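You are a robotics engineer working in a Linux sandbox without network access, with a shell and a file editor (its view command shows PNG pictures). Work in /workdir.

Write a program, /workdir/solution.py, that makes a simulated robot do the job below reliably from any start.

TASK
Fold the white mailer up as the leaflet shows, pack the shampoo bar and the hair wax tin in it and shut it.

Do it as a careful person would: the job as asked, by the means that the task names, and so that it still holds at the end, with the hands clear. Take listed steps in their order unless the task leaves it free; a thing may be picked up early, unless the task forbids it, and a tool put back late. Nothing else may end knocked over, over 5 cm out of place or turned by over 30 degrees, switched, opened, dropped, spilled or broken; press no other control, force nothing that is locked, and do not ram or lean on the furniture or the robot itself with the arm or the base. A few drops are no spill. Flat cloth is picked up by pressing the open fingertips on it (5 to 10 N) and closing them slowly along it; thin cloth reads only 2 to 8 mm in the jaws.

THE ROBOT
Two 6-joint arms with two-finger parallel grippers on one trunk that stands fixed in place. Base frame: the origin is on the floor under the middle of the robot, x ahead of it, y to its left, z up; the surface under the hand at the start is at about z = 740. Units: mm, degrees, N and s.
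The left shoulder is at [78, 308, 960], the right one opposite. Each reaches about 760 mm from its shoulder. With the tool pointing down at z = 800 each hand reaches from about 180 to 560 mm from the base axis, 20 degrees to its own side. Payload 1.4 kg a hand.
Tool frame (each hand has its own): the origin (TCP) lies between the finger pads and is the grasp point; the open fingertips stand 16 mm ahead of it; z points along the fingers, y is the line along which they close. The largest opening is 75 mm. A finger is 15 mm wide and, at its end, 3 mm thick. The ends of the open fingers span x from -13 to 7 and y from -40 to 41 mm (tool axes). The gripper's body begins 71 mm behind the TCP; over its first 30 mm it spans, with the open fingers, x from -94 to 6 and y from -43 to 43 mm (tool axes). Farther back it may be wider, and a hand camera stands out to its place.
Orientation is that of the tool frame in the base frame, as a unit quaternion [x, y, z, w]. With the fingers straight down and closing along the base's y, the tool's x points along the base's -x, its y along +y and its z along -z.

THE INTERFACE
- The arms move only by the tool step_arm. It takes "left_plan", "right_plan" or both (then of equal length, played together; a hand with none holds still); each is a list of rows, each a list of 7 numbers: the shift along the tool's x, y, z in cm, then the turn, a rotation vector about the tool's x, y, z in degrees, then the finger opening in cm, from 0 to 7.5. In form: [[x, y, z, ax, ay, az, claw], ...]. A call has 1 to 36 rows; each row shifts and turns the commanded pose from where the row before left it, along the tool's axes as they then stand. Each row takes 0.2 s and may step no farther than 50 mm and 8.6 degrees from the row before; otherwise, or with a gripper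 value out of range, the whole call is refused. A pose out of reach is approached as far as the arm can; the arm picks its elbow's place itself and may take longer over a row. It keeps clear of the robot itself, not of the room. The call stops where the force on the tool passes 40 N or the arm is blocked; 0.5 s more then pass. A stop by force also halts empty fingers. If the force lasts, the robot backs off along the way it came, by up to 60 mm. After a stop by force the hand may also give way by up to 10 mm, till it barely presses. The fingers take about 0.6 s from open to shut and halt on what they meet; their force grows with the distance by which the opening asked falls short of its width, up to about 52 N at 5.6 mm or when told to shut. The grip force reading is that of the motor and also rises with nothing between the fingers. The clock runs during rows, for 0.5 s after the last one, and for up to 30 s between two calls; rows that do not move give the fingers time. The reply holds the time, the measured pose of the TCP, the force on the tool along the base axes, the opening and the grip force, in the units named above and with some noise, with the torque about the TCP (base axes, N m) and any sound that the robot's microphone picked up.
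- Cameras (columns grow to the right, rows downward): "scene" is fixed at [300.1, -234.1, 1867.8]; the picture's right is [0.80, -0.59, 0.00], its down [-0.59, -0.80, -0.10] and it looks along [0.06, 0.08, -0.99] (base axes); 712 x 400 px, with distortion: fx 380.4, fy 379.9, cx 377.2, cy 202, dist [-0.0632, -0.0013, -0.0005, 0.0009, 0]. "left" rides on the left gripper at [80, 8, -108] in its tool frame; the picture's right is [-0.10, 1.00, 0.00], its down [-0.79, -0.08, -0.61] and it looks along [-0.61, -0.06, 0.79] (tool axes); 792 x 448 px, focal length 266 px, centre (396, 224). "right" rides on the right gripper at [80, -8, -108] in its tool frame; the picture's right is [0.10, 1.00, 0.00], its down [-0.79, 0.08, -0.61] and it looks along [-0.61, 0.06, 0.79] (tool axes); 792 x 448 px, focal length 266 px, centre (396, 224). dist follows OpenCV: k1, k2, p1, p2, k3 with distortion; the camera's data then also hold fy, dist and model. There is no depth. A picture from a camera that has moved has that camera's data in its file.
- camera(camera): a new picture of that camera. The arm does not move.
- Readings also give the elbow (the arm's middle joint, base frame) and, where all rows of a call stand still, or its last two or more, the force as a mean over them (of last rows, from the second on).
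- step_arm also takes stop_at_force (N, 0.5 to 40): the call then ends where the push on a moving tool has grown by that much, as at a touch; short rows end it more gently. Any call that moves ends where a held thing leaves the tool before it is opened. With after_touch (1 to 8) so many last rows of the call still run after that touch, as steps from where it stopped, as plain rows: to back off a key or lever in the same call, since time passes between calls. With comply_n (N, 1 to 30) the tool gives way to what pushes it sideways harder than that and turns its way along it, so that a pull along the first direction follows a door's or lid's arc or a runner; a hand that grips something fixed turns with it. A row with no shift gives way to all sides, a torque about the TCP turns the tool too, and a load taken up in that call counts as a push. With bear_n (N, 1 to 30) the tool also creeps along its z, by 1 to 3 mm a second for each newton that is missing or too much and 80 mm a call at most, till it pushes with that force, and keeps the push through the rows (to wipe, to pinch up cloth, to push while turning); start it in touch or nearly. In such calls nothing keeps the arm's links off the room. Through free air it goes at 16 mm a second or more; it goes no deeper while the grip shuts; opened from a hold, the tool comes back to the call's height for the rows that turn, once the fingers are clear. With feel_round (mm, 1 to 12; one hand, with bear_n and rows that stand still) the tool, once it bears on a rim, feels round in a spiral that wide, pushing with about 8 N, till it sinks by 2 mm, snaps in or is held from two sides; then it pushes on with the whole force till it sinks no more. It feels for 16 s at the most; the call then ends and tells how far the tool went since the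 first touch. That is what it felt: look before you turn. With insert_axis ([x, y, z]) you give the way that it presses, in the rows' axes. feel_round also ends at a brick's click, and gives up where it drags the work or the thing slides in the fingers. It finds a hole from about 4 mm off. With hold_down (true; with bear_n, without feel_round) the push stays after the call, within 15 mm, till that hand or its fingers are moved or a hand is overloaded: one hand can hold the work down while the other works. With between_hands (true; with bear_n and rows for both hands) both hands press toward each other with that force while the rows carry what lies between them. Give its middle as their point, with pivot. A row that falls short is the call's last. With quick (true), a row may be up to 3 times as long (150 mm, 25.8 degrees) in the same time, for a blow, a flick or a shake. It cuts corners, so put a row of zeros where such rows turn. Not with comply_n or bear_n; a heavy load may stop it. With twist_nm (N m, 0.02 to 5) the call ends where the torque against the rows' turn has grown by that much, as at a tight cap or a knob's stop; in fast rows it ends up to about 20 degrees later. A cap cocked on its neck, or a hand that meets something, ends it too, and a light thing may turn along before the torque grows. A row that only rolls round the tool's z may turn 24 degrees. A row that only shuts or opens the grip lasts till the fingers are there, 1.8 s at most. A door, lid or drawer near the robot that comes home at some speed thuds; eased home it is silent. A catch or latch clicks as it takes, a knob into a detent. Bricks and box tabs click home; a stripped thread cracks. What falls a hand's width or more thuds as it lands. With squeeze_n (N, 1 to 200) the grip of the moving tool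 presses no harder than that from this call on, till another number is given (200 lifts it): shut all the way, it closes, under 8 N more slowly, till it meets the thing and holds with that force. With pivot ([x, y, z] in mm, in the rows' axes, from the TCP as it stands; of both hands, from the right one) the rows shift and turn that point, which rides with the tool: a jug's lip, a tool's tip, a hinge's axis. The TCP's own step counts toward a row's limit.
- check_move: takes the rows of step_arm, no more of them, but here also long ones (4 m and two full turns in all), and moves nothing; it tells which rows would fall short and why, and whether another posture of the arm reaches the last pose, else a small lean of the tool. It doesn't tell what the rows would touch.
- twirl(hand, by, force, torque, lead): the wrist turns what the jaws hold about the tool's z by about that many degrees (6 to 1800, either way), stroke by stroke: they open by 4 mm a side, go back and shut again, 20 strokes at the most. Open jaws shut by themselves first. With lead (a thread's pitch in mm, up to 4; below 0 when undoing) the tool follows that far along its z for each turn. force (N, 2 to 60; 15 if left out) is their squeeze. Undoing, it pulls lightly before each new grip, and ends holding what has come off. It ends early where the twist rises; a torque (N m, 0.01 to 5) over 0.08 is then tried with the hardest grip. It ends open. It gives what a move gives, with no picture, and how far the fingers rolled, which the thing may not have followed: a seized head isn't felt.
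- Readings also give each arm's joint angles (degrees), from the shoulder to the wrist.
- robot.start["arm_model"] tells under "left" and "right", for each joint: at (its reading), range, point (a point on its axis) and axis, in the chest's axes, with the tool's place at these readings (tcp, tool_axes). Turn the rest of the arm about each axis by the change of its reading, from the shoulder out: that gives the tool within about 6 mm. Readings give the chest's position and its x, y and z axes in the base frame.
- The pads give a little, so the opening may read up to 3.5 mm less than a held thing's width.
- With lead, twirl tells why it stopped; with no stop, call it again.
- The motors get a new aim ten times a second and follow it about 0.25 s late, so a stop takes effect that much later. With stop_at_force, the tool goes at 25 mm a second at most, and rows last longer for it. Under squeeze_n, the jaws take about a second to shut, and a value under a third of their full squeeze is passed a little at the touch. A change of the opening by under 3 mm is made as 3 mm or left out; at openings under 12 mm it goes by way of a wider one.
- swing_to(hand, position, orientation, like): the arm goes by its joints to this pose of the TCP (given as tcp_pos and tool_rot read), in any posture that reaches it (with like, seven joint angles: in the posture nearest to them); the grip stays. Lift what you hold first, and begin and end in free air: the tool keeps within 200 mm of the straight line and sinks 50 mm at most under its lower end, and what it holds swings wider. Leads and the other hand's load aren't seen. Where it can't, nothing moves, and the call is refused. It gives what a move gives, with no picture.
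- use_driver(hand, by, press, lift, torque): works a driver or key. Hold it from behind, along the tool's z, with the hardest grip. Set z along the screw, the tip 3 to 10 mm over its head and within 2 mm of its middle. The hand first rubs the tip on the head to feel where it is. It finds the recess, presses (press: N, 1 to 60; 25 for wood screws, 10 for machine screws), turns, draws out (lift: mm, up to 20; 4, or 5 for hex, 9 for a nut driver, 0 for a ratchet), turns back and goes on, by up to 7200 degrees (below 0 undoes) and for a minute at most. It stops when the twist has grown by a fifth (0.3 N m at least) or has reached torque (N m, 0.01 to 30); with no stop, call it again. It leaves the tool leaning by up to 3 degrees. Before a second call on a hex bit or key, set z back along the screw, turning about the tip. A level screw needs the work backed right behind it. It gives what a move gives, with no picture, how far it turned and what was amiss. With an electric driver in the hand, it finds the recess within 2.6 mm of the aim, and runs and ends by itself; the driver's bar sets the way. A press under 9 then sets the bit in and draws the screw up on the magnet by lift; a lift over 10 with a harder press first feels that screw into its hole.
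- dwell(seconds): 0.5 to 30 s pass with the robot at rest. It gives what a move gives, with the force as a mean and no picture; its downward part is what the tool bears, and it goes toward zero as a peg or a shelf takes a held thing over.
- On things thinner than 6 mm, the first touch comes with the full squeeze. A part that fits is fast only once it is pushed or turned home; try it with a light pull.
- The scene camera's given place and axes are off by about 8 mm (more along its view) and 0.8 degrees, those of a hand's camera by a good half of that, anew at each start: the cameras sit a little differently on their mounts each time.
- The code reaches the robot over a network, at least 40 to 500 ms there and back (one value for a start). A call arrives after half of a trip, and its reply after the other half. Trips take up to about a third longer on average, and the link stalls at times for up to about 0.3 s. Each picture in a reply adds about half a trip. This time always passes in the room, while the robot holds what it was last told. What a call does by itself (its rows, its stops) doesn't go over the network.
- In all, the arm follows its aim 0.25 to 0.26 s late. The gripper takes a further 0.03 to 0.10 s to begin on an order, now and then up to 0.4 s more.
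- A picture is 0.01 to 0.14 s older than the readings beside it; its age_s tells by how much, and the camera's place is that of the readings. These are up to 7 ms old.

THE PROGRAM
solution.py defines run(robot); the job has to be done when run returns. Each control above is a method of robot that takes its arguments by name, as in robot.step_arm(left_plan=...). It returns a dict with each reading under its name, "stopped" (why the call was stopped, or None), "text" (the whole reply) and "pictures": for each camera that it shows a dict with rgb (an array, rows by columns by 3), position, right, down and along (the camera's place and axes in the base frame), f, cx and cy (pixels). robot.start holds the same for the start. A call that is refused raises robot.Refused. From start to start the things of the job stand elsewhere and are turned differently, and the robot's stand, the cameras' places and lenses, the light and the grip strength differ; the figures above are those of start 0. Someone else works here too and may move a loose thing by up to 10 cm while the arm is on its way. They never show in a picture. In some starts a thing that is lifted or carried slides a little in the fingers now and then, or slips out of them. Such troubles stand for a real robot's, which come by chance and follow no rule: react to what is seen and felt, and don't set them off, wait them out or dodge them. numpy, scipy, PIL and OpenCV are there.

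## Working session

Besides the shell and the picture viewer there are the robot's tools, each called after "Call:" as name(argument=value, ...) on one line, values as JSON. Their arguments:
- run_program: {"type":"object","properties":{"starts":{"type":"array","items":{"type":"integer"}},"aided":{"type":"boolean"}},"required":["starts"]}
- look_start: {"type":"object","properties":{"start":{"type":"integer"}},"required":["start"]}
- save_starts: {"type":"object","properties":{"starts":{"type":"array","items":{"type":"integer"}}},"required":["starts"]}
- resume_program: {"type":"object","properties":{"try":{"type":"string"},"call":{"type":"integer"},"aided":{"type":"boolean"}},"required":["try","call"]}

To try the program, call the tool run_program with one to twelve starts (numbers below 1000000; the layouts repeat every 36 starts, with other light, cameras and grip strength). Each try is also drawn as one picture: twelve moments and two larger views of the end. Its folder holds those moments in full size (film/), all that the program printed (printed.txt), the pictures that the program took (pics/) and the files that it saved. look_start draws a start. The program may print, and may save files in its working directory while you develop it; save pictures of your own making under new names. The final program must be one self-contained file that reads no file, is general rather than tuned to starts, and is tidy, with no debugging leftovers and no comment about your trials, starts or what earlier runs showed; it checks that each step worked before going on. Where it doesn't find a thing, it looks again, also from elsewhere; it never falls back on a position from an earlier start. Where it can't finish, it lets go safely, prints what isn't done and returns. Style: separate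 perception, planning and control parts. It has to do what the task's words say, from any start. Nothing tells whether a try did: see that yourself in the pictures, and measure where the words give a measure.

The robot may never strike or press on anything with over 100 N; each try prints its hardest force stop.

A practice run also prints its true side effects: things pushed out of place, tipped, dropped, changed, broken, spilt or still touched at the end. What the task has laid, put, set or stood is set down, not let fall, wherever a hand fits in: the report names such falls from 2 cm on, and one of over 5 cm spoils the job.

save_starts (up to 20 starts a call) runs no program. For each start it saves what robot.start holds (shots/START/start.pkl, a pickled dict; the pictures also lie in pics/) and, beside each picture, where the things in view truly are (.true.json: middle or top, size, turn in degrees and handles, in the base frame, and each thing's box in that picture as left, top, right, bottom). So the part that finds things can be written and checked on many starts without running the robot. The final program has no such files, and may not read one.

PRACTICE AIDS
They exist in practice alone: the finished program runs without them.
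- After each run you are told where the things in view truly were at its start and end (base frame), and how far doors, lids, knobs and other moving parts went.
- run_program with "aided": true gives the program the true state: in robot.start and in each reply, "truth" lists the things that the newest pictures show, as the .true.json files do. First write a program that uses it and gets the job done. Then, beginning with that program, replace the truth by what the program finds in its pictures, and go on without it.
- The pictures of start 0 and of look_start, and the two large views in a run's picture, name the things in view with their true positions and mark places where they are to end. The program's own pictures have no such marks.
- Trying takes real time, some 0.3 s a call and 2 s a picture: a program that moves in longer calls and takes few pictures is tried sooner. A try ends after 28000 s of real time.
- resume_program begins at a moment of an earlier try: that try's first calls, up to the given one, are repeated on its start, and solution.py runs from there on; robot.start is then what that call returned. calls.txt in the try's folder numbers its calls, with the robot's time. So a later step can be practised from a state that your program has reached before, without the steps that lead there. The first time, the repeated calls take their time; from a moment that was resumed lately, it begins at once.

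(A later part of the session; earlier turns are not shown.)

View /workdir/tmp/b.png

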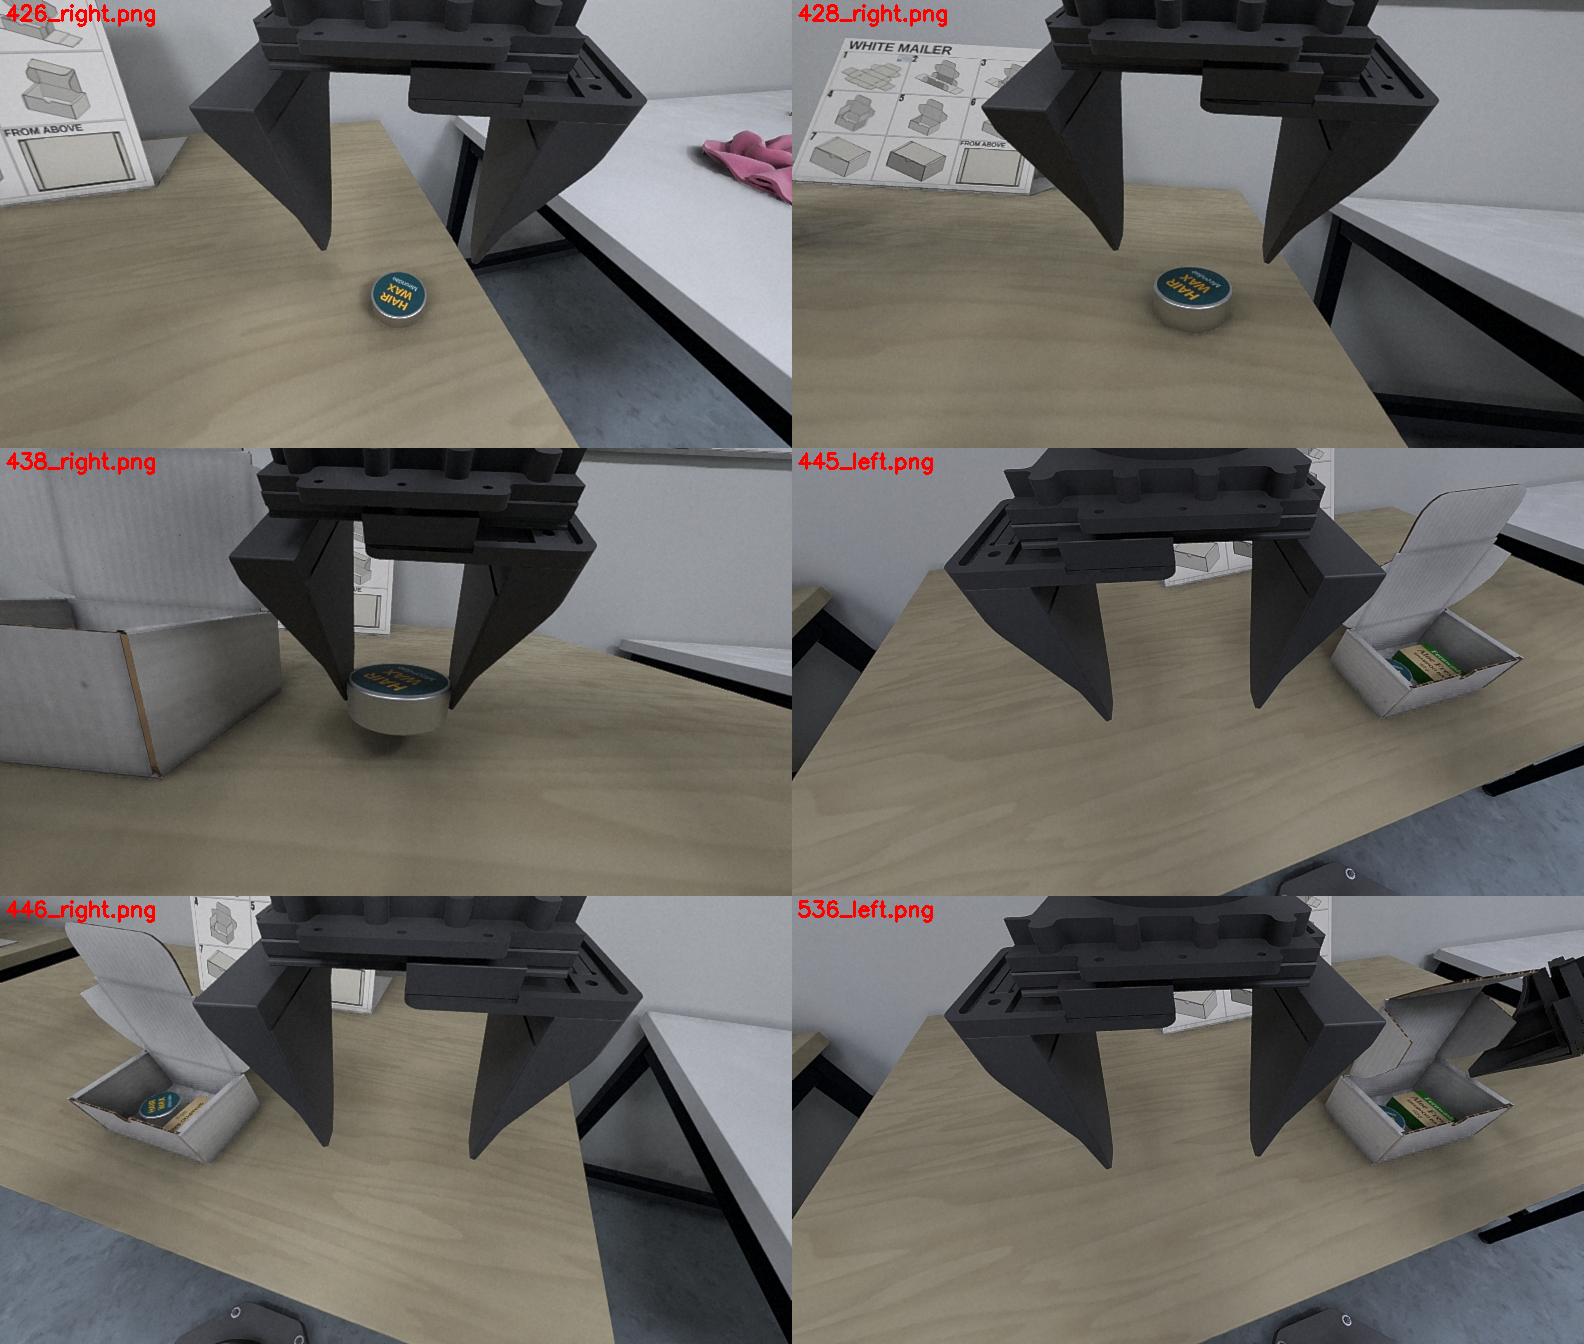

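```bash
cd /workdir && ls && wc -l dev/*.py solution.py && cat dev/e_job.py
```

```text
__pycache__
dev
dry.sh
final.sh
l.sh
lg.sh
lg2.sh
mk.sh
pics
runs
shots
solution.py
start0
tmp
   274 dev/a_geom.py
   458 dev/b_percept.py
   159 dev/b_survey.py
   240 dev/c_plan.py
   365 dev/d_control.py
    32 dev/dbg.py
    88 dev/dry.py
     0 dev/e0.py
    22 dev/e1.py
     7 dev/e10.py
    33 dev/e11.py
    19 dev/e12.py
    28 dev/e2.py
    27 dev/e3.py
    15 dev/e4.py
     7 dev/e5.py
    16 dev/e6.py
     5 dev/e7.py
    16 dev/e8.py
     5 dev/e9.py
   705 dev/e_job.py
    56 dev/fit0.py
     1 dev/head.py
    47 dev/kin.py
    43 dev/lib0.py
    22 dev/mo.py
   123 dev/model.py
    18 dev/mont.py
    63 dev/srch.py
     2 dev/tail.py
    18 dev/viz.py
    99 dev/y_dev.py
   102 dev/z_dev.py
  2201 solution.py
  5316 total


# ---------------------------------------------------------------- the job

class Job(Bench):
    """The steps of the job. Each goes by what is seen of the mailer, so it can be begun again."""
    LOOKOUTS = [(330, 340, 180), (380, 230, 260), (400, 470, 260)]

    def __init__(self, rig):
        super().__init__(rig)
        self.near_edge = self.leaflet = None
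        self.things = {}

    # ---- getting to know the table

    def look_out(self):
        """Takes both hands to one lookout after another."""
        for place in self.LOOKOUTS:
            self.park(*HANDS, at=place)
            yield

    def find_blank(self):
        for _ in self.look_out():
            views = [self.rig.look(camera) for camera in CAMERAS]
            found = {view: TableMap(Sight(view, self.belief)).find_blank() for view in views}
            views.sort(key=found.get, reverse=True)
            guess = self.belief.copy().move_box(level_pose(*found[views[0]][1:]), 30, 5)
            if guess.see(views, 3).confirms(0.75):
                self.belief.x, self.belief.P = guess.x, guess.P
                return
        raise Trouble('the mailer was not found')

    def calibrate(self, *outlooks):
        """Learns the errors of each arm from pictures of the flat blank."""
        for hand in HANDS:
            for outlook in outlooks:
                middle = apply(self.frame(), BLANK_MIDDLE / 2)
                self.rig.travel(**{hand: [overlook(self.rig.chains[hand], hand, middle, *outlook)]})
                self.glance(hand, slid=0)
            self.belief.see_fingertips(self.rig.last_views[hand])
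            self.park(hand)

    def survey(self):
        self.find_blank()
        self.calibrate((60, 150, 0, 0, -35), (30, 100, 15, 0, 35))
        self.near_edge, self.leaflet = free_table(TableMap(Sight(self.rig.look('scene'), self.belief)), self.frame())
        self.things = dict(zip(HANDS, sorted((BAR, TIN), key=lambda thing: -self.locate(thing)[1])))

    # ---- handling the things

    def sight(self, thing, *cameras, ground=TABLE):
        """x, y and yaw of a thing, or None. The cameras look in turn till one has a good view of it."""
        score, place = 0.45, None
        for camera in cameras:
            fit, where = thing.find(Sight(self.rig.look(camera), self.belief), ground)
            if fit > score:
                score, place = fit, np.array(where)
            if score > 0.66:
                break
        return place

    def locate(self, thing):
        hand = next((h for h in HANDS if self.things.get(h) is thing), 'left')
        for _ in self.look_out():
            if (place := self.sight(thing, hand, 'scene', OTHER[hand])) is not None:
                return place
        raise Trouble(f'the {thing.name} was not found')

    def is_holding(self, hand):
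        return self.rig.aim(hand).opening == 0 and abs(self.rig.readings[hand].opening - Thing.WIDTH + 1.5) < 4.5

    def carry(self, hand, *aims, **options):
        self.rig.move(hand, *[aim.opened(0) for aim in aims], carrying=True, **options)
        if not self.is_holding(hand):
            raise Trouble('the thing is not between the fingers')

    def pick(self, hand, place, leans):
        """Takes up the hand's thing; returns the grip's lean and tilt, or None where the arm can't do it so."""
        rig, thing = self.rig, self.things[hand]
        rig.travel(**{hand: [overlook(rig.chains[hand], hand, place, 50, 120)]})
        if (seen := self.sight(thing, hand, 'scene')) is not None:
            place = seen
        for _ in range(4):
            if not (plan := plan_grip(rig.chains[hand], hand, thing, place, leans)):
                return None
            rig.travel(**{hand: [grip_at(place, *plan).backed(55)]})
            before, place = place, self.sight(thing, hand)
            if place is None:
                raise Trouble(f'the {thing.name} is no longer where it was')
            turned = (place[2] - before[2] + 90) % 180 - 90
            if np.linalg.norm((place - before)[:2]) < 15 and abs(turned) < 12:
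                break
        else:
            raise Trouble(f'the {thing.name} keeps moving')
        grip = grip_at(place, plan[0] + turned, *plan[1:])
        rig.place(hand, grip.backed(30), within=2)
        rig.move(hand, grip, step=10, free=True)
        rig.move(hand, grip.opened(0), squeeze_n=12, rest=6)
        self.carry(hand, grip, rest=3)
        self.carry(hand, grip.shifted(18 * UP).pushing(UP), step=8)
        return plan[1:]

    def set_aside(self, hand, lean, tilt=0.0):
        """Sets down what the hand holds, out of the way and where it is easy to take up again."""
        down = aside(hand, lean, tilt)
        self.carry(hand, down.shifted(18 * UP).pushing(UP), step=15)
        self.carry(hand, down, step=5)
        self.rig.move(hand, down, rest=3)
        self.rig.move(hand, down.backed(60), free=True)
        self.park(hand)

    def slide(self, hand, force=6.0):
        """Tows the hand's thing under the shut fingers, from where they can't grip it toward where they can."""
        rig, thing = self.rig, self.things[hand]
        touch, way = plan_tow(rig.chains[hand], hand, thing, self.locate(thing))
        rig.travel(**{hand: [touch.shifted(70 * UP)]})
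        rig.place(hand, touch.shifted(12 * UP), within=2)
        towing = touch.pushing(force * (0.4 * unit(way) - UP))
        rig.move(hand, touch.pushing(-force * UP), towing, towing.shifted(way), step=6, rest=1)
        rig.move(hand, touch.shifted(way + 3 * UP), touch.shifted(way + 70 * UP), free=True)
        self.park(hand)

    def shift(self, hand, place):
        """Brings the hand's thing to its spot at the side, or at least nearer to it."""
        if held := self.pick(hand, place, (-25, -12, 0, 12, 24, 35, 42)):
            self.set_aside(hand, *held)
        else:
            self.slide(hand)

    def make_room(self, hand):
        for _ in range(4):
            place = self.locate(self.things[hand])
            if SIDE[hand] * place[1] > 435:
                return
            self.shift(hand, place)
        raise Trouble(f'the {self.things[hand].name} is still in the way')

    def holds(self, place):
        return (np.abs(apply(inv(self.frame()), [*place[:2], TABLE])[:2]) < [95, 65]).all()

    def fetch(self, hand, beside):
        """Brings the hand's thing next to the mailer; returns how far toward the back it sits in the fingers."""
        thing = self.things[hand]
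        for _ in range(4):
            if not self.pick(hand, self.locate(thing), [35]):
                self.shift(hand, self.locate(thing))
                continue
            self.carry(hand, beside.within(self.frame()), step=15)
            self.glance('scene', OTHER[hand], slid=0.5)
            place = self.sight(thing, hand, ground=TABLE + 21)
            offset = 0.0 if place is None else (apply(inv(self.frame()), [*place[:2], TABLE]) - self.tip(hand))[1]
            if abs(offset) < 14:
                return offset
            self.set_aside(hand, 35)
        raise Trouble(f'the {thing.name} could not be gripped well')

    def pack(self, hand):
        """Lays the hand's thing in the far half of the mailer, clear of where the tuck comes down."""
        thing, s = self.things[hand], SIDE[hand]
        if self.holds(self.locate(thing)):
            return
        level = grip_at((s * 33, 5), 90, 35, ground=CARD).pushing(UP)
        beside = level.shifted([-s * 215, -19, 18])
        down = level.shifted(-0.8 * self.fetch(hand, beside) * Y).within(about(Y, -s * 14, np.array([s * 7, 0, CARD])))
        over = down.shifted([s * 2, -6, 72])
        path = [beside.shifted(35 * UP), over.shifted([-s * 130, -12, 0]), over.shifted(-12 * Y), over]
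        self.carry(hand, *[aim.within(self.frame()) for aim in path], step=15)
        self.carry(hand, *[aim.within(self.frame()) for aim in (down.shifted([s * 2, -4, 40]), down.backed(0))], step=6)
        opened = down.backed(0).opened(61)
        self.move(hand, opened, rest=3)
        way_out = [opened.shifted([s * 2, -12, 30]), *[aim.backed(0).opened(61) for aim in path[2:0:-1]]]
        self.move(hand, *way_out, step=10, free=True)
        self.park(hand)
        self.glance(*CAMERAS)
        place = self.sight(thing, *CAMERAS, ground=TABLE + CARD)
        if place is not None and not self.holds(place):
            raise Trouble(f'the {thing.name} did not stay in the mailer')

    # ---- front and back walls, with the lid to one side of the robot

    def centre_blank(self):
        x = min(max(405, self.near_edge + 95), self.leaflet - 225)
        goal = level_pose(x, 0, 179 if abs(yaw_of(self.frame())) > 90 else 1)
        for _ in range(7):
            far, turned = apart(self.frame(), goal)
            if far < 15 and turned < 4.5:
                self.park(*HANDS)
                return self.calibrate((90, 55, 25, 20, 45), (70, 55, 25, -20, -45), (50, 60, 0, 0, 0))
            self.drag(goal, self.near_edge)
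        raise Trouble('the blank would not slide into place')

    def prise(self, hand, R, push):
        """Lifts the tuck's edge by friction against one finger, so far that the lid keeps a little of the bend."""
        edge = np.array([0, 265.7, -CARD / 2])
        tip = finger_tip(R, 70, Y)
        at = tip_at(R, on_panel('tuck', edge, {}), 70, tip)
        self.approach(hand, at.shifted(14 * Y + 50 * UP), at.shifted(8 * Y + 12 * UP))
        self.move(hand, at.shifted(6 * Y + UP), at.shifted(6 * Y).pushing(-3 * UP, tip),
                  at.pushing(-2 * Y - 3 * UP, tip), at.pushing(-push * Y - 2 * UP, tip), step=3)
        path = []
        for angle in np.linspace(0, 25, 8)[1:]:
            strain = min(angle / 18, 1)
            state = {'back': angle, 'lid': 12 * strain, 'tuck': 4 * strain}
            place = on_panel('tuck', edge, state)
            chord = unit(place - 51.5 * Y)
            aim = tip_at(rotv(0.7 * logr(panel_poses(state)['tuck'][:3, :3])) @ R, place, 70, tip)
            path.append(aim.pushing(-push * chord + 2.0 * strain * unit(UP - chord * chord[2]), tip))
        self.move(hand, *path, step=6)
        self.move(hand, *path[-2::-1], at.shifted(4 * UP), at.shifted(20 * Y + 20 * UP), step=10)
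        self.glance(hand, lid=5)

    def get_under(self, hand, stroke, edge, look=True):
        """Slides the shut fingers under a raised edge."""
        out = np.array([*PANELS[stroke.panel][2], 0.0])
        under = tip_at(stroke.axes(0), [*stroke.point[:2], 1.5])
        before = under.shifted((edge - stroke.point @ out) * out)
        self.move(hand, before.shifted(30 * out + 32 * UP), step=30, rest=2 * look, free=True)
        (self.approach if look else self.place)(hand, before.shifted(14 * out + 6 * UP))
        self.move(hand, before.shifted(8 * out), under, step=4)

    def set_upright(self, hand, stroke, angle, moment):
        """Holds a wall far past upright till it only springs back to upright."""
        for seconds in (7, 12, 20):
            _, moment = self.bend(hand, stroke, angle, 151, moment)
            self.rig.wait(seconds)
            self.move(hand, *stroke.aims(151, 62, moment, 0), step=10)
            self.glance(hand, 'scene', **{stroke.panel: 84})
            angle, moment = 62, min(moment, 300)
            if not 55 < self.angle(stroke.panel) < 81:
                break
        if self.angle(stroke.panel) < 76:
            raise Trouble(f'the {stroke.panel} wall does not stand')

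    def sides(self):
        """The hand on the lid's side, the other hand, and the mailer's axis that points to the robot."""
        hand = 'right' if self.axis(-Y) @ Y > 0 else 'left'
        return hand, OTHER[hand], self.axis(-X)

    def inside_axes(self, near):
        """Tool axes for a hand between the front and back walls; near the robot it has less room to lean."""
        return hand_axes(-near, np.interp(self.frame()[0, 3], [350, 390], [12, 25]), near)

    def raise_back(self):
        pusher, holder, near = self.sides()
        R = hand_axes(Y, 52, near)
        self.hold(holder, R, (0, -25), tip_at(R, [0, -70, 70]), force=22)

        def axes(angle):
            return hand_axes(-Y, np.interp(angle, [30, 75, 110], [46, 55, 48]), near)

        def far(angle):
            """The finger bears on the tuck, and moves in on it as the lid bends."""
            return Stroke('back', 196 - 14 * ramp(angle, 5, 38), 0, axes, {})

        stroke = Stroke('back', 50, 0, axes, {})
        if self.angle('back') < 40:
            for push in (4.5, 5.5, 6.5):
                if on_panel('tuck', 265 * Y, self.belief.angles())[2] < 9:
                    self.prise(pusher, hand_axes(-Y, 7, near), push)
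            self.get_under(pusher, far(0), 265.7)
            self.move(pusher, *[far(angle).aim(angle, 300 * ramp(angle, 2, 20)) for angle in range(6, 109, 6)], step=12)
            self.move(pusher, *far(108).aims(108, 74, 300, 0), step=15)
            self.move(pusher, stroke.aim(74), step=12)
            self.belief.expect(6, lid=8).expect(5, backearL=-5, backearR=-5)
            self.set_upright(pusher, stroke, 74, 130)
        else:
            first = self.angle('back') - 20
            self.approach(pusher, stroke.aim(first).shifted(120 * Y), stroke.aim(first))
            self.set_upright(pusher, stroke, first, 130)
        self.move(pusher, self.aim(pusher).shifted(60 * Y), free=True)
        self.let_go(holder, tip_at(R, [0, -70, 70]))
        self.glance(*CAMERAS)

    def raise_front(self):
        holder, pusher, near = self.sides()
        x = 20 * near[0]
        stroke = Stroke('front', 39, x, lambda angle: hand_axes(Y, np.interp(angle, [90, 130], [48, 57]), near), {})
        way, first = over_lid(near), self.angle('front') - 15
        if first < 15:
            angles = self.belief.angles()
            R = frame(-panel_axes('tuck', angles)[0] * np.cos(0.4) - near * np.sin(0.4), near)
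            grip = tip_at(R, on_panel('tuck', [0, 243, 0], angles), 30)
            self.place(holder, grip.backed(60).shifted(60 * Y), grip.backed(45), grip, within=2)
            self.pinch(holder, grip, 15)
            self.approach(pusher, tip_at(stroke.axes(0), [x, -140, 25]), within=3)
            tipped = [grip.opened(0).within(about(-X, a, np.array([0, 53, 0]))) for a in (10, 20, 30)]
< truncated lines 337-460 >
        holder, far, angle = OTHER[hand], Stroke('outer' + tag, 110, -15, axes, {}), self.angle('outer' + tag)
        pressed = self.aim(holder)
        eased = pressed.backed(0).pushing(-2 * UP)
        self.approach(hand, tip_at(axes(0), 238 * out - 15 * Y + 28 * UP), within=3)
        if angle < 16:
            self.move(holder, eased, eased.backed(0).within(about(-out[0] * Y, 7, -83 * out)).shifted(4 * UP), step=8)
            self.get_under(hand, far, 209.8, look=False)
            self.move(holder, eased, pressed, step=8)
            self.belief.expect(2, **{'outer' + tag: max(angle, 5), 'inner' + tag: 3})
            self.glance(hand, slid=2.5)
        else:
            self.move(hand, far.aim(10))
        self.move(hand, *far.aims(5, 20, 0, 150), *far.aims(20, 93, 150, 130), step=12)

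    def roll_over(self, hand, tag, out, sprung=0.0):
        """One finger bears the outer wall while the other rolls the inner wall over.
        A rolled wall that has sprung outward by so many degrees is first stood up again."""
        outer, top, inner = (name + tag for name in ('outer', 'top', 'inner'))

        def rolled(angle, anchored=1.0, radius=32, moment=130):
            bent = min(angle - 8, 92)
            state = {outer: 90, top: bent, inner: angle - bent}
            point = on_panel(inner, out * (151.1 + radius) - CARD / 2 * UP, state)
            lean = min(0.47 * (180 - angle), 57)
            opening = (84.7 - point @ out) / np.cos(np.radians(lean)) if angle > 60 else 62
            aim = tip_at(astride(out, lean), point, opening, finger_tip(astride(out, lean), opening, -out))
            force = panel_axes(inner, state)[1] * moment / np.interp(angle, [90, 100], [radius + 7, radius])
            lacking = 190 - np.cross(point - 83.2 * out, force) @ np.cross(out, UP)
            return aim.pushing(force - anchored * out * max(lacking / 30, 4))

        if sprung:
            path = [rolled(115, u, 32, 0).opened(75).within(about(out[0] * Y, (1 - u) * sprung, 83.2 * out))
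                    for u in np.linspace(0, 1, 5)]
            ready = path[0].backed(0).shifted(20 * Y + 8 * UP)
            self.approach(hand, ready.shifted(70 * out + 70 * UP), ready.shifted(45 * out + 15 * UP), within=2)
            self.move(hand, *path, step=8)
        else:
            self.move(hand, rolled(16, 0, 36, 60), rolled(30, 0), rolled(45, 0), rolled(60, 0), rolled(60), step=8)
        self.move(hand, *[rolled(angle) for angle in range(115 if sprung else 65, 161, 5)], step=6)

    def lock_wall(self, hand, out):
        """Pinches the rolled wall shut and brings its tabs into the slots of the floor."""
        def pinching(lean):
            tip = finger_tip(astride(out, lean), min(self.rig.readings[hand].opening, 22), out)
            return tip_at(astride(out, lean), 84.7 * out + 32 * UP, 0, tip).pushing(-3 * out)

        for _ in range(6):
            self.move(hand, pinching(-3), pinching(7), squeeze_n=18, swing=2, rest=1)
            if self.rig.readings[hand].opening < 11.5:
                break
        if self.rig.readings[hand].opening < 4.5:
            raise Trouble('the wall is not between the fingers')
        self.draw_down(hand, out, tip_at(astride(out, 0), 80 * out + 32 * UP))
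        self.release(hand, 65)
        self.belief.expect(1.5, back=90, **dict.fromkeys(side_wall(hand), 90))
        self.let_go(hand, self.press_wall(hand, out, 26).backed(70))

    def draw_down(self, hand, out, pinch):
        """Draws the inner wall down into its slots under fingers that slide on it; their squeeze sets how hard.
        Set askew, the fingers stand wider and keep better to a light squeeze."""
        askew = pinch.within(about(UP, -13 * out[0], pinch.pose[:3, 3]))
        for grip, squeeze, push in ((pinch, 7, 13), (pinch, 13, 24), (askew, 10, 26), (askew, 8, 26), (askew, 16, 31)):
            if grip is askew:
                self.move(hand, self.aim(hand).backed(0), askew.opened(19), rest=2)
            self.move(hand, grip, squeeze_n=squeeze, rest=4 if grip is askew else 2)
            self.move(hand, grip.pushing(-push * UP), rest=1)
            if self.rig.clicked:
                return

    def press_wall(self, hand, out, force=22):
        """Presses a fingertip on top of a finished side wall."""
        touch = tip_at(turn(Y, out[0] * 30) @ hand_axes(Y, 30, -Y), 79.5 * out + 8 * Y + 64 * UP)
        self.approach(hand, touch.backed(30), touch.shifted(8 * UP), within=1.5)
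        self.move(hand, touch.pushing(-3 * UP), touch.pushing(-force * UP), step=4)
        return touch

    def fold_side(self, hand):
        tag, out = hand[0].upper(), -SIDE[hand] * X
        self.face_front(40, 10)
        self.take_front(OTHER[hand])
        self.glance(hand, 'scene')
        outer, top, inner = map(self.angle, side_wall(hand)[:3])
        if outer > 78:
            around = tip_at(astride(out, 0), 75 * out + 32 * UP, 45)
            self.approach(hand, around.backed(65).shifted(50 * UP), around.backed(65), within=2)
            self.move(hand, around, step=10)
        elif top + inner > 70:
            self.roll_over(hand, tag, out, 90 - outer)
        else:
            if outer < 16:
                self.fold_ears(hand, tag, out)
            self.raise_side(hand, tag, out)
            self.roll_over(hand, tag, out)
        self.lock_wall(hand, out)
        self.release(OTHER[hand])
        self.park(*HANDS)
        if not self.rig.clicked:
            self.choose({}, *wall_shapes(hand)[:-1])
            if self.angle('outer' + tag) < 84:
                raise Trouble(f'the {hand} wall is not locked')
        self.rig.clicked = False
        self.belief.lock(*side_wall(hand))
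        self.glance(*CAMERAS)

    # ---- the lid

    def crease(self, hand, out, panel, point, lid, peak, seconds):
        """Takes a flap of the lid between the fingers and turns it to a peak, and the lid to an angle."""
        angles = self.belief.angles()

        def state(u):
            return {'lid': angles['lid'] + (lid - angles['lid']) * u ** 1.5, panel: angles[panel] + u * (peak - angles[panel])}

        def grip(u):
            bent = {**angles, **state(u)}
            R = panel_poses(bent)[panel][:3, :3] @ frame(-out - 0.64 * Y, -Y)
            return tip_at(R, on_panel(panel, point, bent))

        self.approach(hand, grip(0).opened(30).backed(60), within=4)
        angles = self.belief.angles()
        self.place(hand, grip(0).opened(30), within=2)
        self.pinch(hand, grip(0))
        self.move(hand, *[grip(u) for u in np.linspace(0, 1, 10)[1:]])
        self.rig.wait(seconds)
        self.move(hand, grip(0.78), grip(0.55))
        self.release(hand, 50, 0)
        self.glance(hand, 'scene', **state(0.55))

    def push_lid_back(self, hand, out, peak, seconds):
        """Holds the lid back at a peak by a fingertip under the tuck, so that it stays farther open."""
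        angles = self.belief.angles()

        def under(lid, moment=0.0):
            state = {**angles, 'lid': lid}
            R = from_side(out, 76, -8, np.clip(lid + angles['tuck'], 10, 88))
            aim = tip_at(R, on_panel('tuck', 50 * out + 236 * Y + 4 * UP, state))
            return aim.pushing(-panel_axes('tuck', state)[1] * moment / 100)

        ready = under(angles['lid'] + 6)
        self.approach(hand, ready.backed(120).shifted(30 * UP), ready.backed(50), within=2)
        self.place(hand, ready, within=2)
        self.move(hand, *[under(lid, 200) for lid in np.linspace(angles['lid'] - 8, peak, 8)], step=12)
        self.rig.wait(seconds)
        way_back = [under(lid) for lid in np.linspace(peak, angles['lid'] / 3 + 8, 5)]
        self.move(hand, *way_back, way_back[-1].backed(90), step=12, free=True)
        self.glance(hand, 'scene', lid=0)

    def lean_lid_back(self):
        """Makes room for the left wrist over the front wall."""
        if self.angle('lid') > 3:
            self.take_front('right', 38)
            self.push_lid_back('left', -X, -24, 4)
            self.release('right')
            self.park(*HANDS)
            self.glance(*CAMERAS)
        if self.angle('lid') > 6:
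            raise Trouble('the lid still leans forward')

    def fold_wing(self, hand, wing, out, peak):
        if self.angle(wing) < 20:
            self.crease(hand, out, wing, 94 * out + 165 * Y, self.angle('lid'), 55, 0.5)
        angles = self.belief.angles()

        def axes(angle):
            return from_side(out, *[np.interp(angle, [20, 90, 160], v) for v in ([62, 68, 75], [-5, -20, -36], [90, 85, 85])])

        def yielding(angle):
            return {'lid': angles['lid'] + np.interp(angle, [25, 55, 90, 160], [0, 6, 2, -5])}

        stroke, begin = Stroke(wing, 40, 158, axes, angles, yielding), max(angles[wing], 55)
        ready = stroke.aim(angles[wing] - 16)
        self.place(hand, ready.shifted(50 * out + 10 * UP), ready, step=30, within=2)
        self.move(hand, *stroke.aims(angles[wing], begin, 0, 100), step=8)
        _, moment = self.bend(hand, stroke, begin, peak, 100, 100)
        self.rig.wait(7)
        self.move(hand, *stroke.aims(peak, 92, moment, 0), step=10)
        away = self.aim(hand).backed(0)
        self.move(hand, away.shifted(25 * out), away.shifted(70 * out + 10 * UP), free=True)
        self.glance(hand, 'scene', lid=angles['lid'], **{wing: 90})

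    def fold_flaps(self, hand):
        """Folds in the wing on the hand's side, and before it the tuck if that is still to do."""
        wing, out = 'wing' + hand[0].upper(), -SIDE[hand] * X
        self.take_front(OTHER[hand], 38)
        self.glance(hand, 'scene')
        if self.angle('tuck') < 45:
            self.crease(hand, out, 'tuck', 36 * out + 226 * Y, -32, 108, 7)
        for peak in (149, 158, 165):
            if self.angle(wing) < 84:
                self.fold_wing(hand, wing, out, peak)
        self.release(OTHER[hand])
        self.park(*HANDS)
        self.glance(*CAMERAS)
        if self.angle('tuck') < 45 or self.angle(wing) < 80:
            raise Trouble('a flap of the lid is not folded in')

    def tuck_in(self, hand, out):
        """The rear fingertip drives the lid; as it slides toward the hinge, the front one wedges the tuck in."""
        if self.angle('lid') > 32:
            self.push_lid_back(hand, out, -50, 7)
        if self.angle('tuck') < 45:
            self.crease(hand, out, 'tuck', 45 * out + 236 * Y, -32, 100, 12)
        at, begin = partial(fork, out, self.belief.angles()), self.angle('lid')
        lean = np.interp(begin, [8, 25], [-8, -26])
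        first, over = at(begin - 7, lean, 89, 0, 75), at(30, -31, 88)
        self.place(hand, first.shifted(5 * UP + 140 * out), first, step=30, within=2)
        self.follow(hand, at(begin, lean - 5, 89, 90, 75), over.opened(75), over)
        self.follow(hand, at(32, -11, 86), at(36, -6, 75), at(40, -1, 65), at(42, 3, 56, opening=47))
        self.follow(hand, *[at(lid, max(lid - 42, 5), 52, opening=40) for lid in (43, 48, 53)])
        self.follow(hand, at(58, 16, 48, opening=44), at(64, 22, 48, opening=44))
        self.follow(hand, at(67, 22, 64), at(73, 22, 77), at(82, 22, 79))

    def shut_lid(self, hand):
        out = -SIDE[hand] * X
        touch = self.press_wall(OTHER[hand], -out)
        self.glance(hand, 'scene')
        at = partial(fork, out, self.belief.angles())
        if self.angle('lid') < 72 or self.angle('tuck') < 75:
            self.tuck_in(hand, out)
        else:
            self.place(hand, at(67, 22, 79, 0).backed(100), at(67, 22, 79, 0), within=2)
        self.move(hand, at(90, 22, 79, 250), step=6)
        for moment in (650, 1300):
            self.move(hand, at(90, 22, 79, moment), step=6)
            if home := self.tip(hand)[2] < apply(self.aim(hand).pose, TIP)[2] + 1:
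                break
        self.rig.wait(8)
        clear = self.aim(hand).backed(0).shifted(12 * UP).opened(75)
        self.let_go(hand, clear, clear.backed(70))
        self.let_go(OTHER[hand], touch.backed(70))
        self.park(*HANDS)
        self.belief.expect(2, wingL=90, wingR=90)
        self.choose({'lid': 91, 'tuck': 88}, *OPEN_LIDS)
        if not home or self.angle('lid') < 78 or self.angle('tuck') < 75:
            raise Trouble('the lid is not shut')

    # ---- the whole

    def steps(self):
        """What each step does, the step, and for when it goes wrong: the creases to look at, and their likely angles."""
        def side(hand):
            creases = ['back', 'front', *side_wall(hand)]
            return f'fold the {hand} wall', partial(self.fold_side, hand), creases, wall_shapes(hand)

        return [
            ('survey the table', self.survey),
            *[(f'make room on the {hand}', partial(self.make_room, hand)) for hand in HANDS],
            ('slide the blank into place', self.centre_blank),
            ('raise the back wall', self.raise_back, ['back', 'lid']),
            ('raise the front wall', self.raise_front, ['back', 'front']),
            ('turn the mailer', self.face_front, ['front']),
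            side('left'),
            ('lean the lid back', self.lean_lid_back, ['lid']),
            side('right'),
            *[(f'pack the thing on the {hand}', partial(self.pack, hand)) for hand in HANDS],
            ('fold the tuck and the right wing', partial(self.fold_flaps, 'right'), ['lid', 'tuck', 'wingR']),
            ('fold the left wing', partial(self.fold_flaps, 'left'), ['lid', 'wingL']),
            ('shut the lid', partial(self.shut_lid, 'left'), ['lid', 'tuck', 'wingL', 'wingR'], OPEN_LIDS),
        ]

    def break_off(self):
        """Sets down what is being carried and takes the hands away."""
        for hand in filter(self.is_holding, HANDS):
            with contextlib.suppress(Trouble):
                if np.abs(self.tip(hand)[:2]).max() < 150:
                    high = self.aim(hand).shifted((95 - self.tip(hand)[2]) * UP)
                    self.move(hand, high, high.shifted(-SIDE[hand] * 200 * X), step=15)
                self.set_aside(hand, 35)
        self.withdraw()

    def attempt(self, what, step, creases=(), shapes=()):
        """Tries a step up to five times; tells whether it is done."""
        for tries in range(5):
            try:
                if tries and self.things:
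                    self.glance(*CAMERAS, slid=4, **{name: self.angle(name) for name in creases})
                if tries and shapes:
                    self.choose({}, *shapes)
                step()
                return True
            except Trouble as trouble:
                print(f'Trouble when trying to {what}: {trouble}.')
                self.break_off()
        return False


def run(robot):
    job = Job(Rig(robot))
    steps = job.steps()
    for i, step in enumerate(steps):
        if not job.attempt(*step):
            print('Not done: ' + '; '.join(what for what, *_ in steps[i:]) + '.')
            return
    print('The mailer is folded, packed and shut.')
```

```bash
cd /workdir && sed -n 335,462p dev/e_job.py
```

```text
    def face_front(self, within=12, askew=4):
        """Brings the mailer before the robot, with its front toward it."""
        goal = level_pose(min(max(415, self.near_edge + 80), self.leaflet - 185), 0, -90)
        for _ in range(4):
            far, turned = apart(self.frame(), goal)
            if far < within and turned < askew:
                return
            self.slide_mailer(goal)
        raise Trouble('the mailer would not turn')

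    # ---- side walls, with the front to the robot

    def take_front(self, hand, lean=28):
        """Takes the front wall between the fingers, near the hand's own end of it, and presses it down upright."""
        s = -SIDE[hand]
        _, upright = self.grip_front(hand, hand_axes(-s * X, lean, s * X), s * (65 - 0.75 * lean), 33)
        self.move(hand, upright, upright.pushing(-22 * UP))
        self.belief.loosen(2.5, 1.2).expect(1.5, front=90)

    def fold_ear(self, hand, ear, out, peak):
        angles = self.belief.angles()
        end = np.sign(PANELS[ear][3][0][1])
        first, last = np.array([(53, -8, 90), (58, -45, 82)] if end > 0 else [(45, -5, 20), (45, 20, 20)])
        stroke = Stroke(ear, 28, end * (51.5 + (9 if end > 0 else 16)),
                        lambda angle: from_side(out, *(first + (last - first) * ramp(angle, 20, 140))), angles)
        begin = min(angles[ear], 50)
        ready = stroke.aim(begin).shifted(-12 * panel_axes(ear, {**angles, ear: begin})[1])
        self.approach(hand, ready.shifted(40 * out + 75 * UP), ready.shifted(20 * out + 5 * UP), within=4)
        self.place(hand, ready, within=2)
        self.move(hand, *stroke.aims(begin, max(begin, 20), 0, 35), *stroke.aims(max(begin, 20), 70, 35, 45), step=8)
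        _, moment = self.bend(hand, stroke, 70, peak, 45, 45)
        self.rig.wait(7)
        self.move(hand, *stroke.aims(peak, 100, moment, 0), step=10)
        away = self.aim(hand).backed(0)
        self.move(hand, away.shifted(25 * out), away.shifted(60 * out + 10 * UP), free=True)
        self.glance(hand, 'scene', **({'back': angles['back'] - 5} if end > 0 else {}), **{ear: 92})

    def nudge_back(self, hand, tag, out):
        """Pushes the back wall upright by the lid's wing."""
        angles = self.belief.angles()

        def at(back):
            point = on_panel('wing' + tag, 100 * out + 148 * Y - 5 * UP, {**angles, 'back': back})
            return tip_at(from_side(out, 53, 0, 90), point)

        first = at(angles['back'] - 8)
        self.move(hand, first.shifted(45 * out), first, at(94), at(80), step=10)
        self.move(hand, at(76), at(76).shifted(60 * out), at(95).shifted(70 * out), free=True)
        self.glance(hand, 'scene', back=84)

    def line_up_ears(self, hand, tag, out):
        """Nearly closes the fingers on both ears of a side, which sets them in line."""
        grip = tip_at(hand_axes(Y, 38, -Y), 80 * out + 12 * Y + 13 * UP)
        wide = grip.shifted(-8 * out).opened(50)
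        self.place(hand, wide.backed(45).shifted(60 * UP), wide.backed(45).shifted(15 * UP), wide, step=30, within=2)
        self.move(hand, grip.opened(20), grip.opened(4), rest=2)
        self.release(hand)
        self.belief.expect(3, **{'backear' + tag: 91, 'frontear' + tag: 91})
        self.glance(hand, 'scene')

    def fold_ears(self, hand, tag, out):
        for ear in ('backear' + tag, 'frontear' + tag):
            for peak in (156, 163):
                if self.angle(ear) < 76:
                    self.fold_ear(hand, ear, out, peak)
            if self.angle(ear) < 70:
                raise Trouble('an ear is not folded in')
        self.line_up_ears(hand, tag, out)
        for _ in range(2):
            if self.angle('back') < 82:
                self.nudge_back(hand, tag, out)

    def raise_side(self, hand, tag, out):
        def axes(angle):
            u = ramp(angle, 20, 90)
            return turn(Y, out[0] * (55 - 15 * u)) @ hand_axes(Y, 34 * u, -Y)

        holder, far, angle = OTHER[hand], Stroke('outer' + tag, 110, -15, axes, {}), self.angle('outer' + tag)
        pressed = self.aim(holder)
        eased = pressed.backed(0).pushing(-2 * UP)
        self.approach(hand, tip_at(axes(0), 238 * out - 15 * Y + 28 * UP), within=3)
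        if angle < 16:
            self.move(holder, eased, eased.backed(0).within(about(-out[0] * Y, 7, -83 * out)).shifted(4 * UP), step=8)
            self.get_under(hand, far, 209.8, look=False)
            self.move(holder, eased, pressed, step=8)
            self.belief.expect(2, **{'outer' + tag: max(angle, 5), 'inner' + tag: 3})
            self.glance(hand, slid=2.5)
        else:
            self.move(hand, far.aim(10))
        self.move(hand, *far.aims(5, 20, 0, 150), *far.aims(20, 93, 150, 130), step=12)

    def roll_over(self, hand, tag, out, sprung=0.0):
        """One finger bears the outer wall while the other rolls the inner wall over.
        A rolled wall that has sprung outward by so many degrees is first stood up again."""
        outer, top, inner = (name + tag for name in ('outer', 'top', 'inner'))

        def rolled(angle, anchored=1.0, radius=32, moment=130):
            bent = min(angle - 8, 92)
            state = {outer: 90, top: bent, inner: angle - bent}
            point = on_panel(inner, out * (151.1 + radius) - CARD / 2 * UP, state)
            lean = min(0.47 * (180 - angle), 57)
            opening = (84.7 - point @ out) / np.cos(np.radians(lean)) if angle > 60 else 62
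            aim = tip_at(astride(out, lean), point, opening, finger_tip(astride(out, lean), opening, -out))
            force = panel_axes(inner, state)[1] * moment / np.interp(angle, [90, 100], [radius + 7, radius])
            lacking = 190 - np.cross(point - 83.2 * out, force) @ np.cross(out, UP)
            return aim.pushing(force - anchored * out * max(lacking / 30, 4))

        if sprung:
            path = [rolled(115, u, 32, 0).opened(75).within(about(out[0] * Y, (1 - u) * sprung, 83.2 * out))
                    for u in np.linspace(0, 1, 5)]
            ready = path[0].backed(0).shifted(20 * Y + 8 * UP)
            self.approach(hand, ready.shifted(70 * out + 70 * UP), ready.shifted(45 * out + 15 * UP), within=2)
            self.move(hand, *path, step=8)
        else:
            self.move(hand, rolled(16, 0, 36, 60), rolled(30, 0), rolled(45, 0), rolled(60, 0), rolled(60), step=8)
        self.move(hand, *[rolled(angle) for angle in range(115 if sprung else 65, 161, 5)], step=6)

    def lock_wall(self, hand, out):
        """Pinches the rolled wall shut and brings its tabs into the slots of the floor."""
        def pinching(lean):
            tip = finger_tip(astride(out, lean), min(self.rig.readings[hand].opening, 22), out)
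            return tip_at(astride(out, lean), 84.7 * out + 32 * UP, 0, tip).pushing(-3 * out)

        for _ in range(6):
            self.move(hand, pinching(-3), pinching(7), squeeze_n=18, swing=2, rest=1)
            if self.rig.readings[hand].opening < 11.5:
                break
        if self.rig.readings[hand].opening < 4.5:
```

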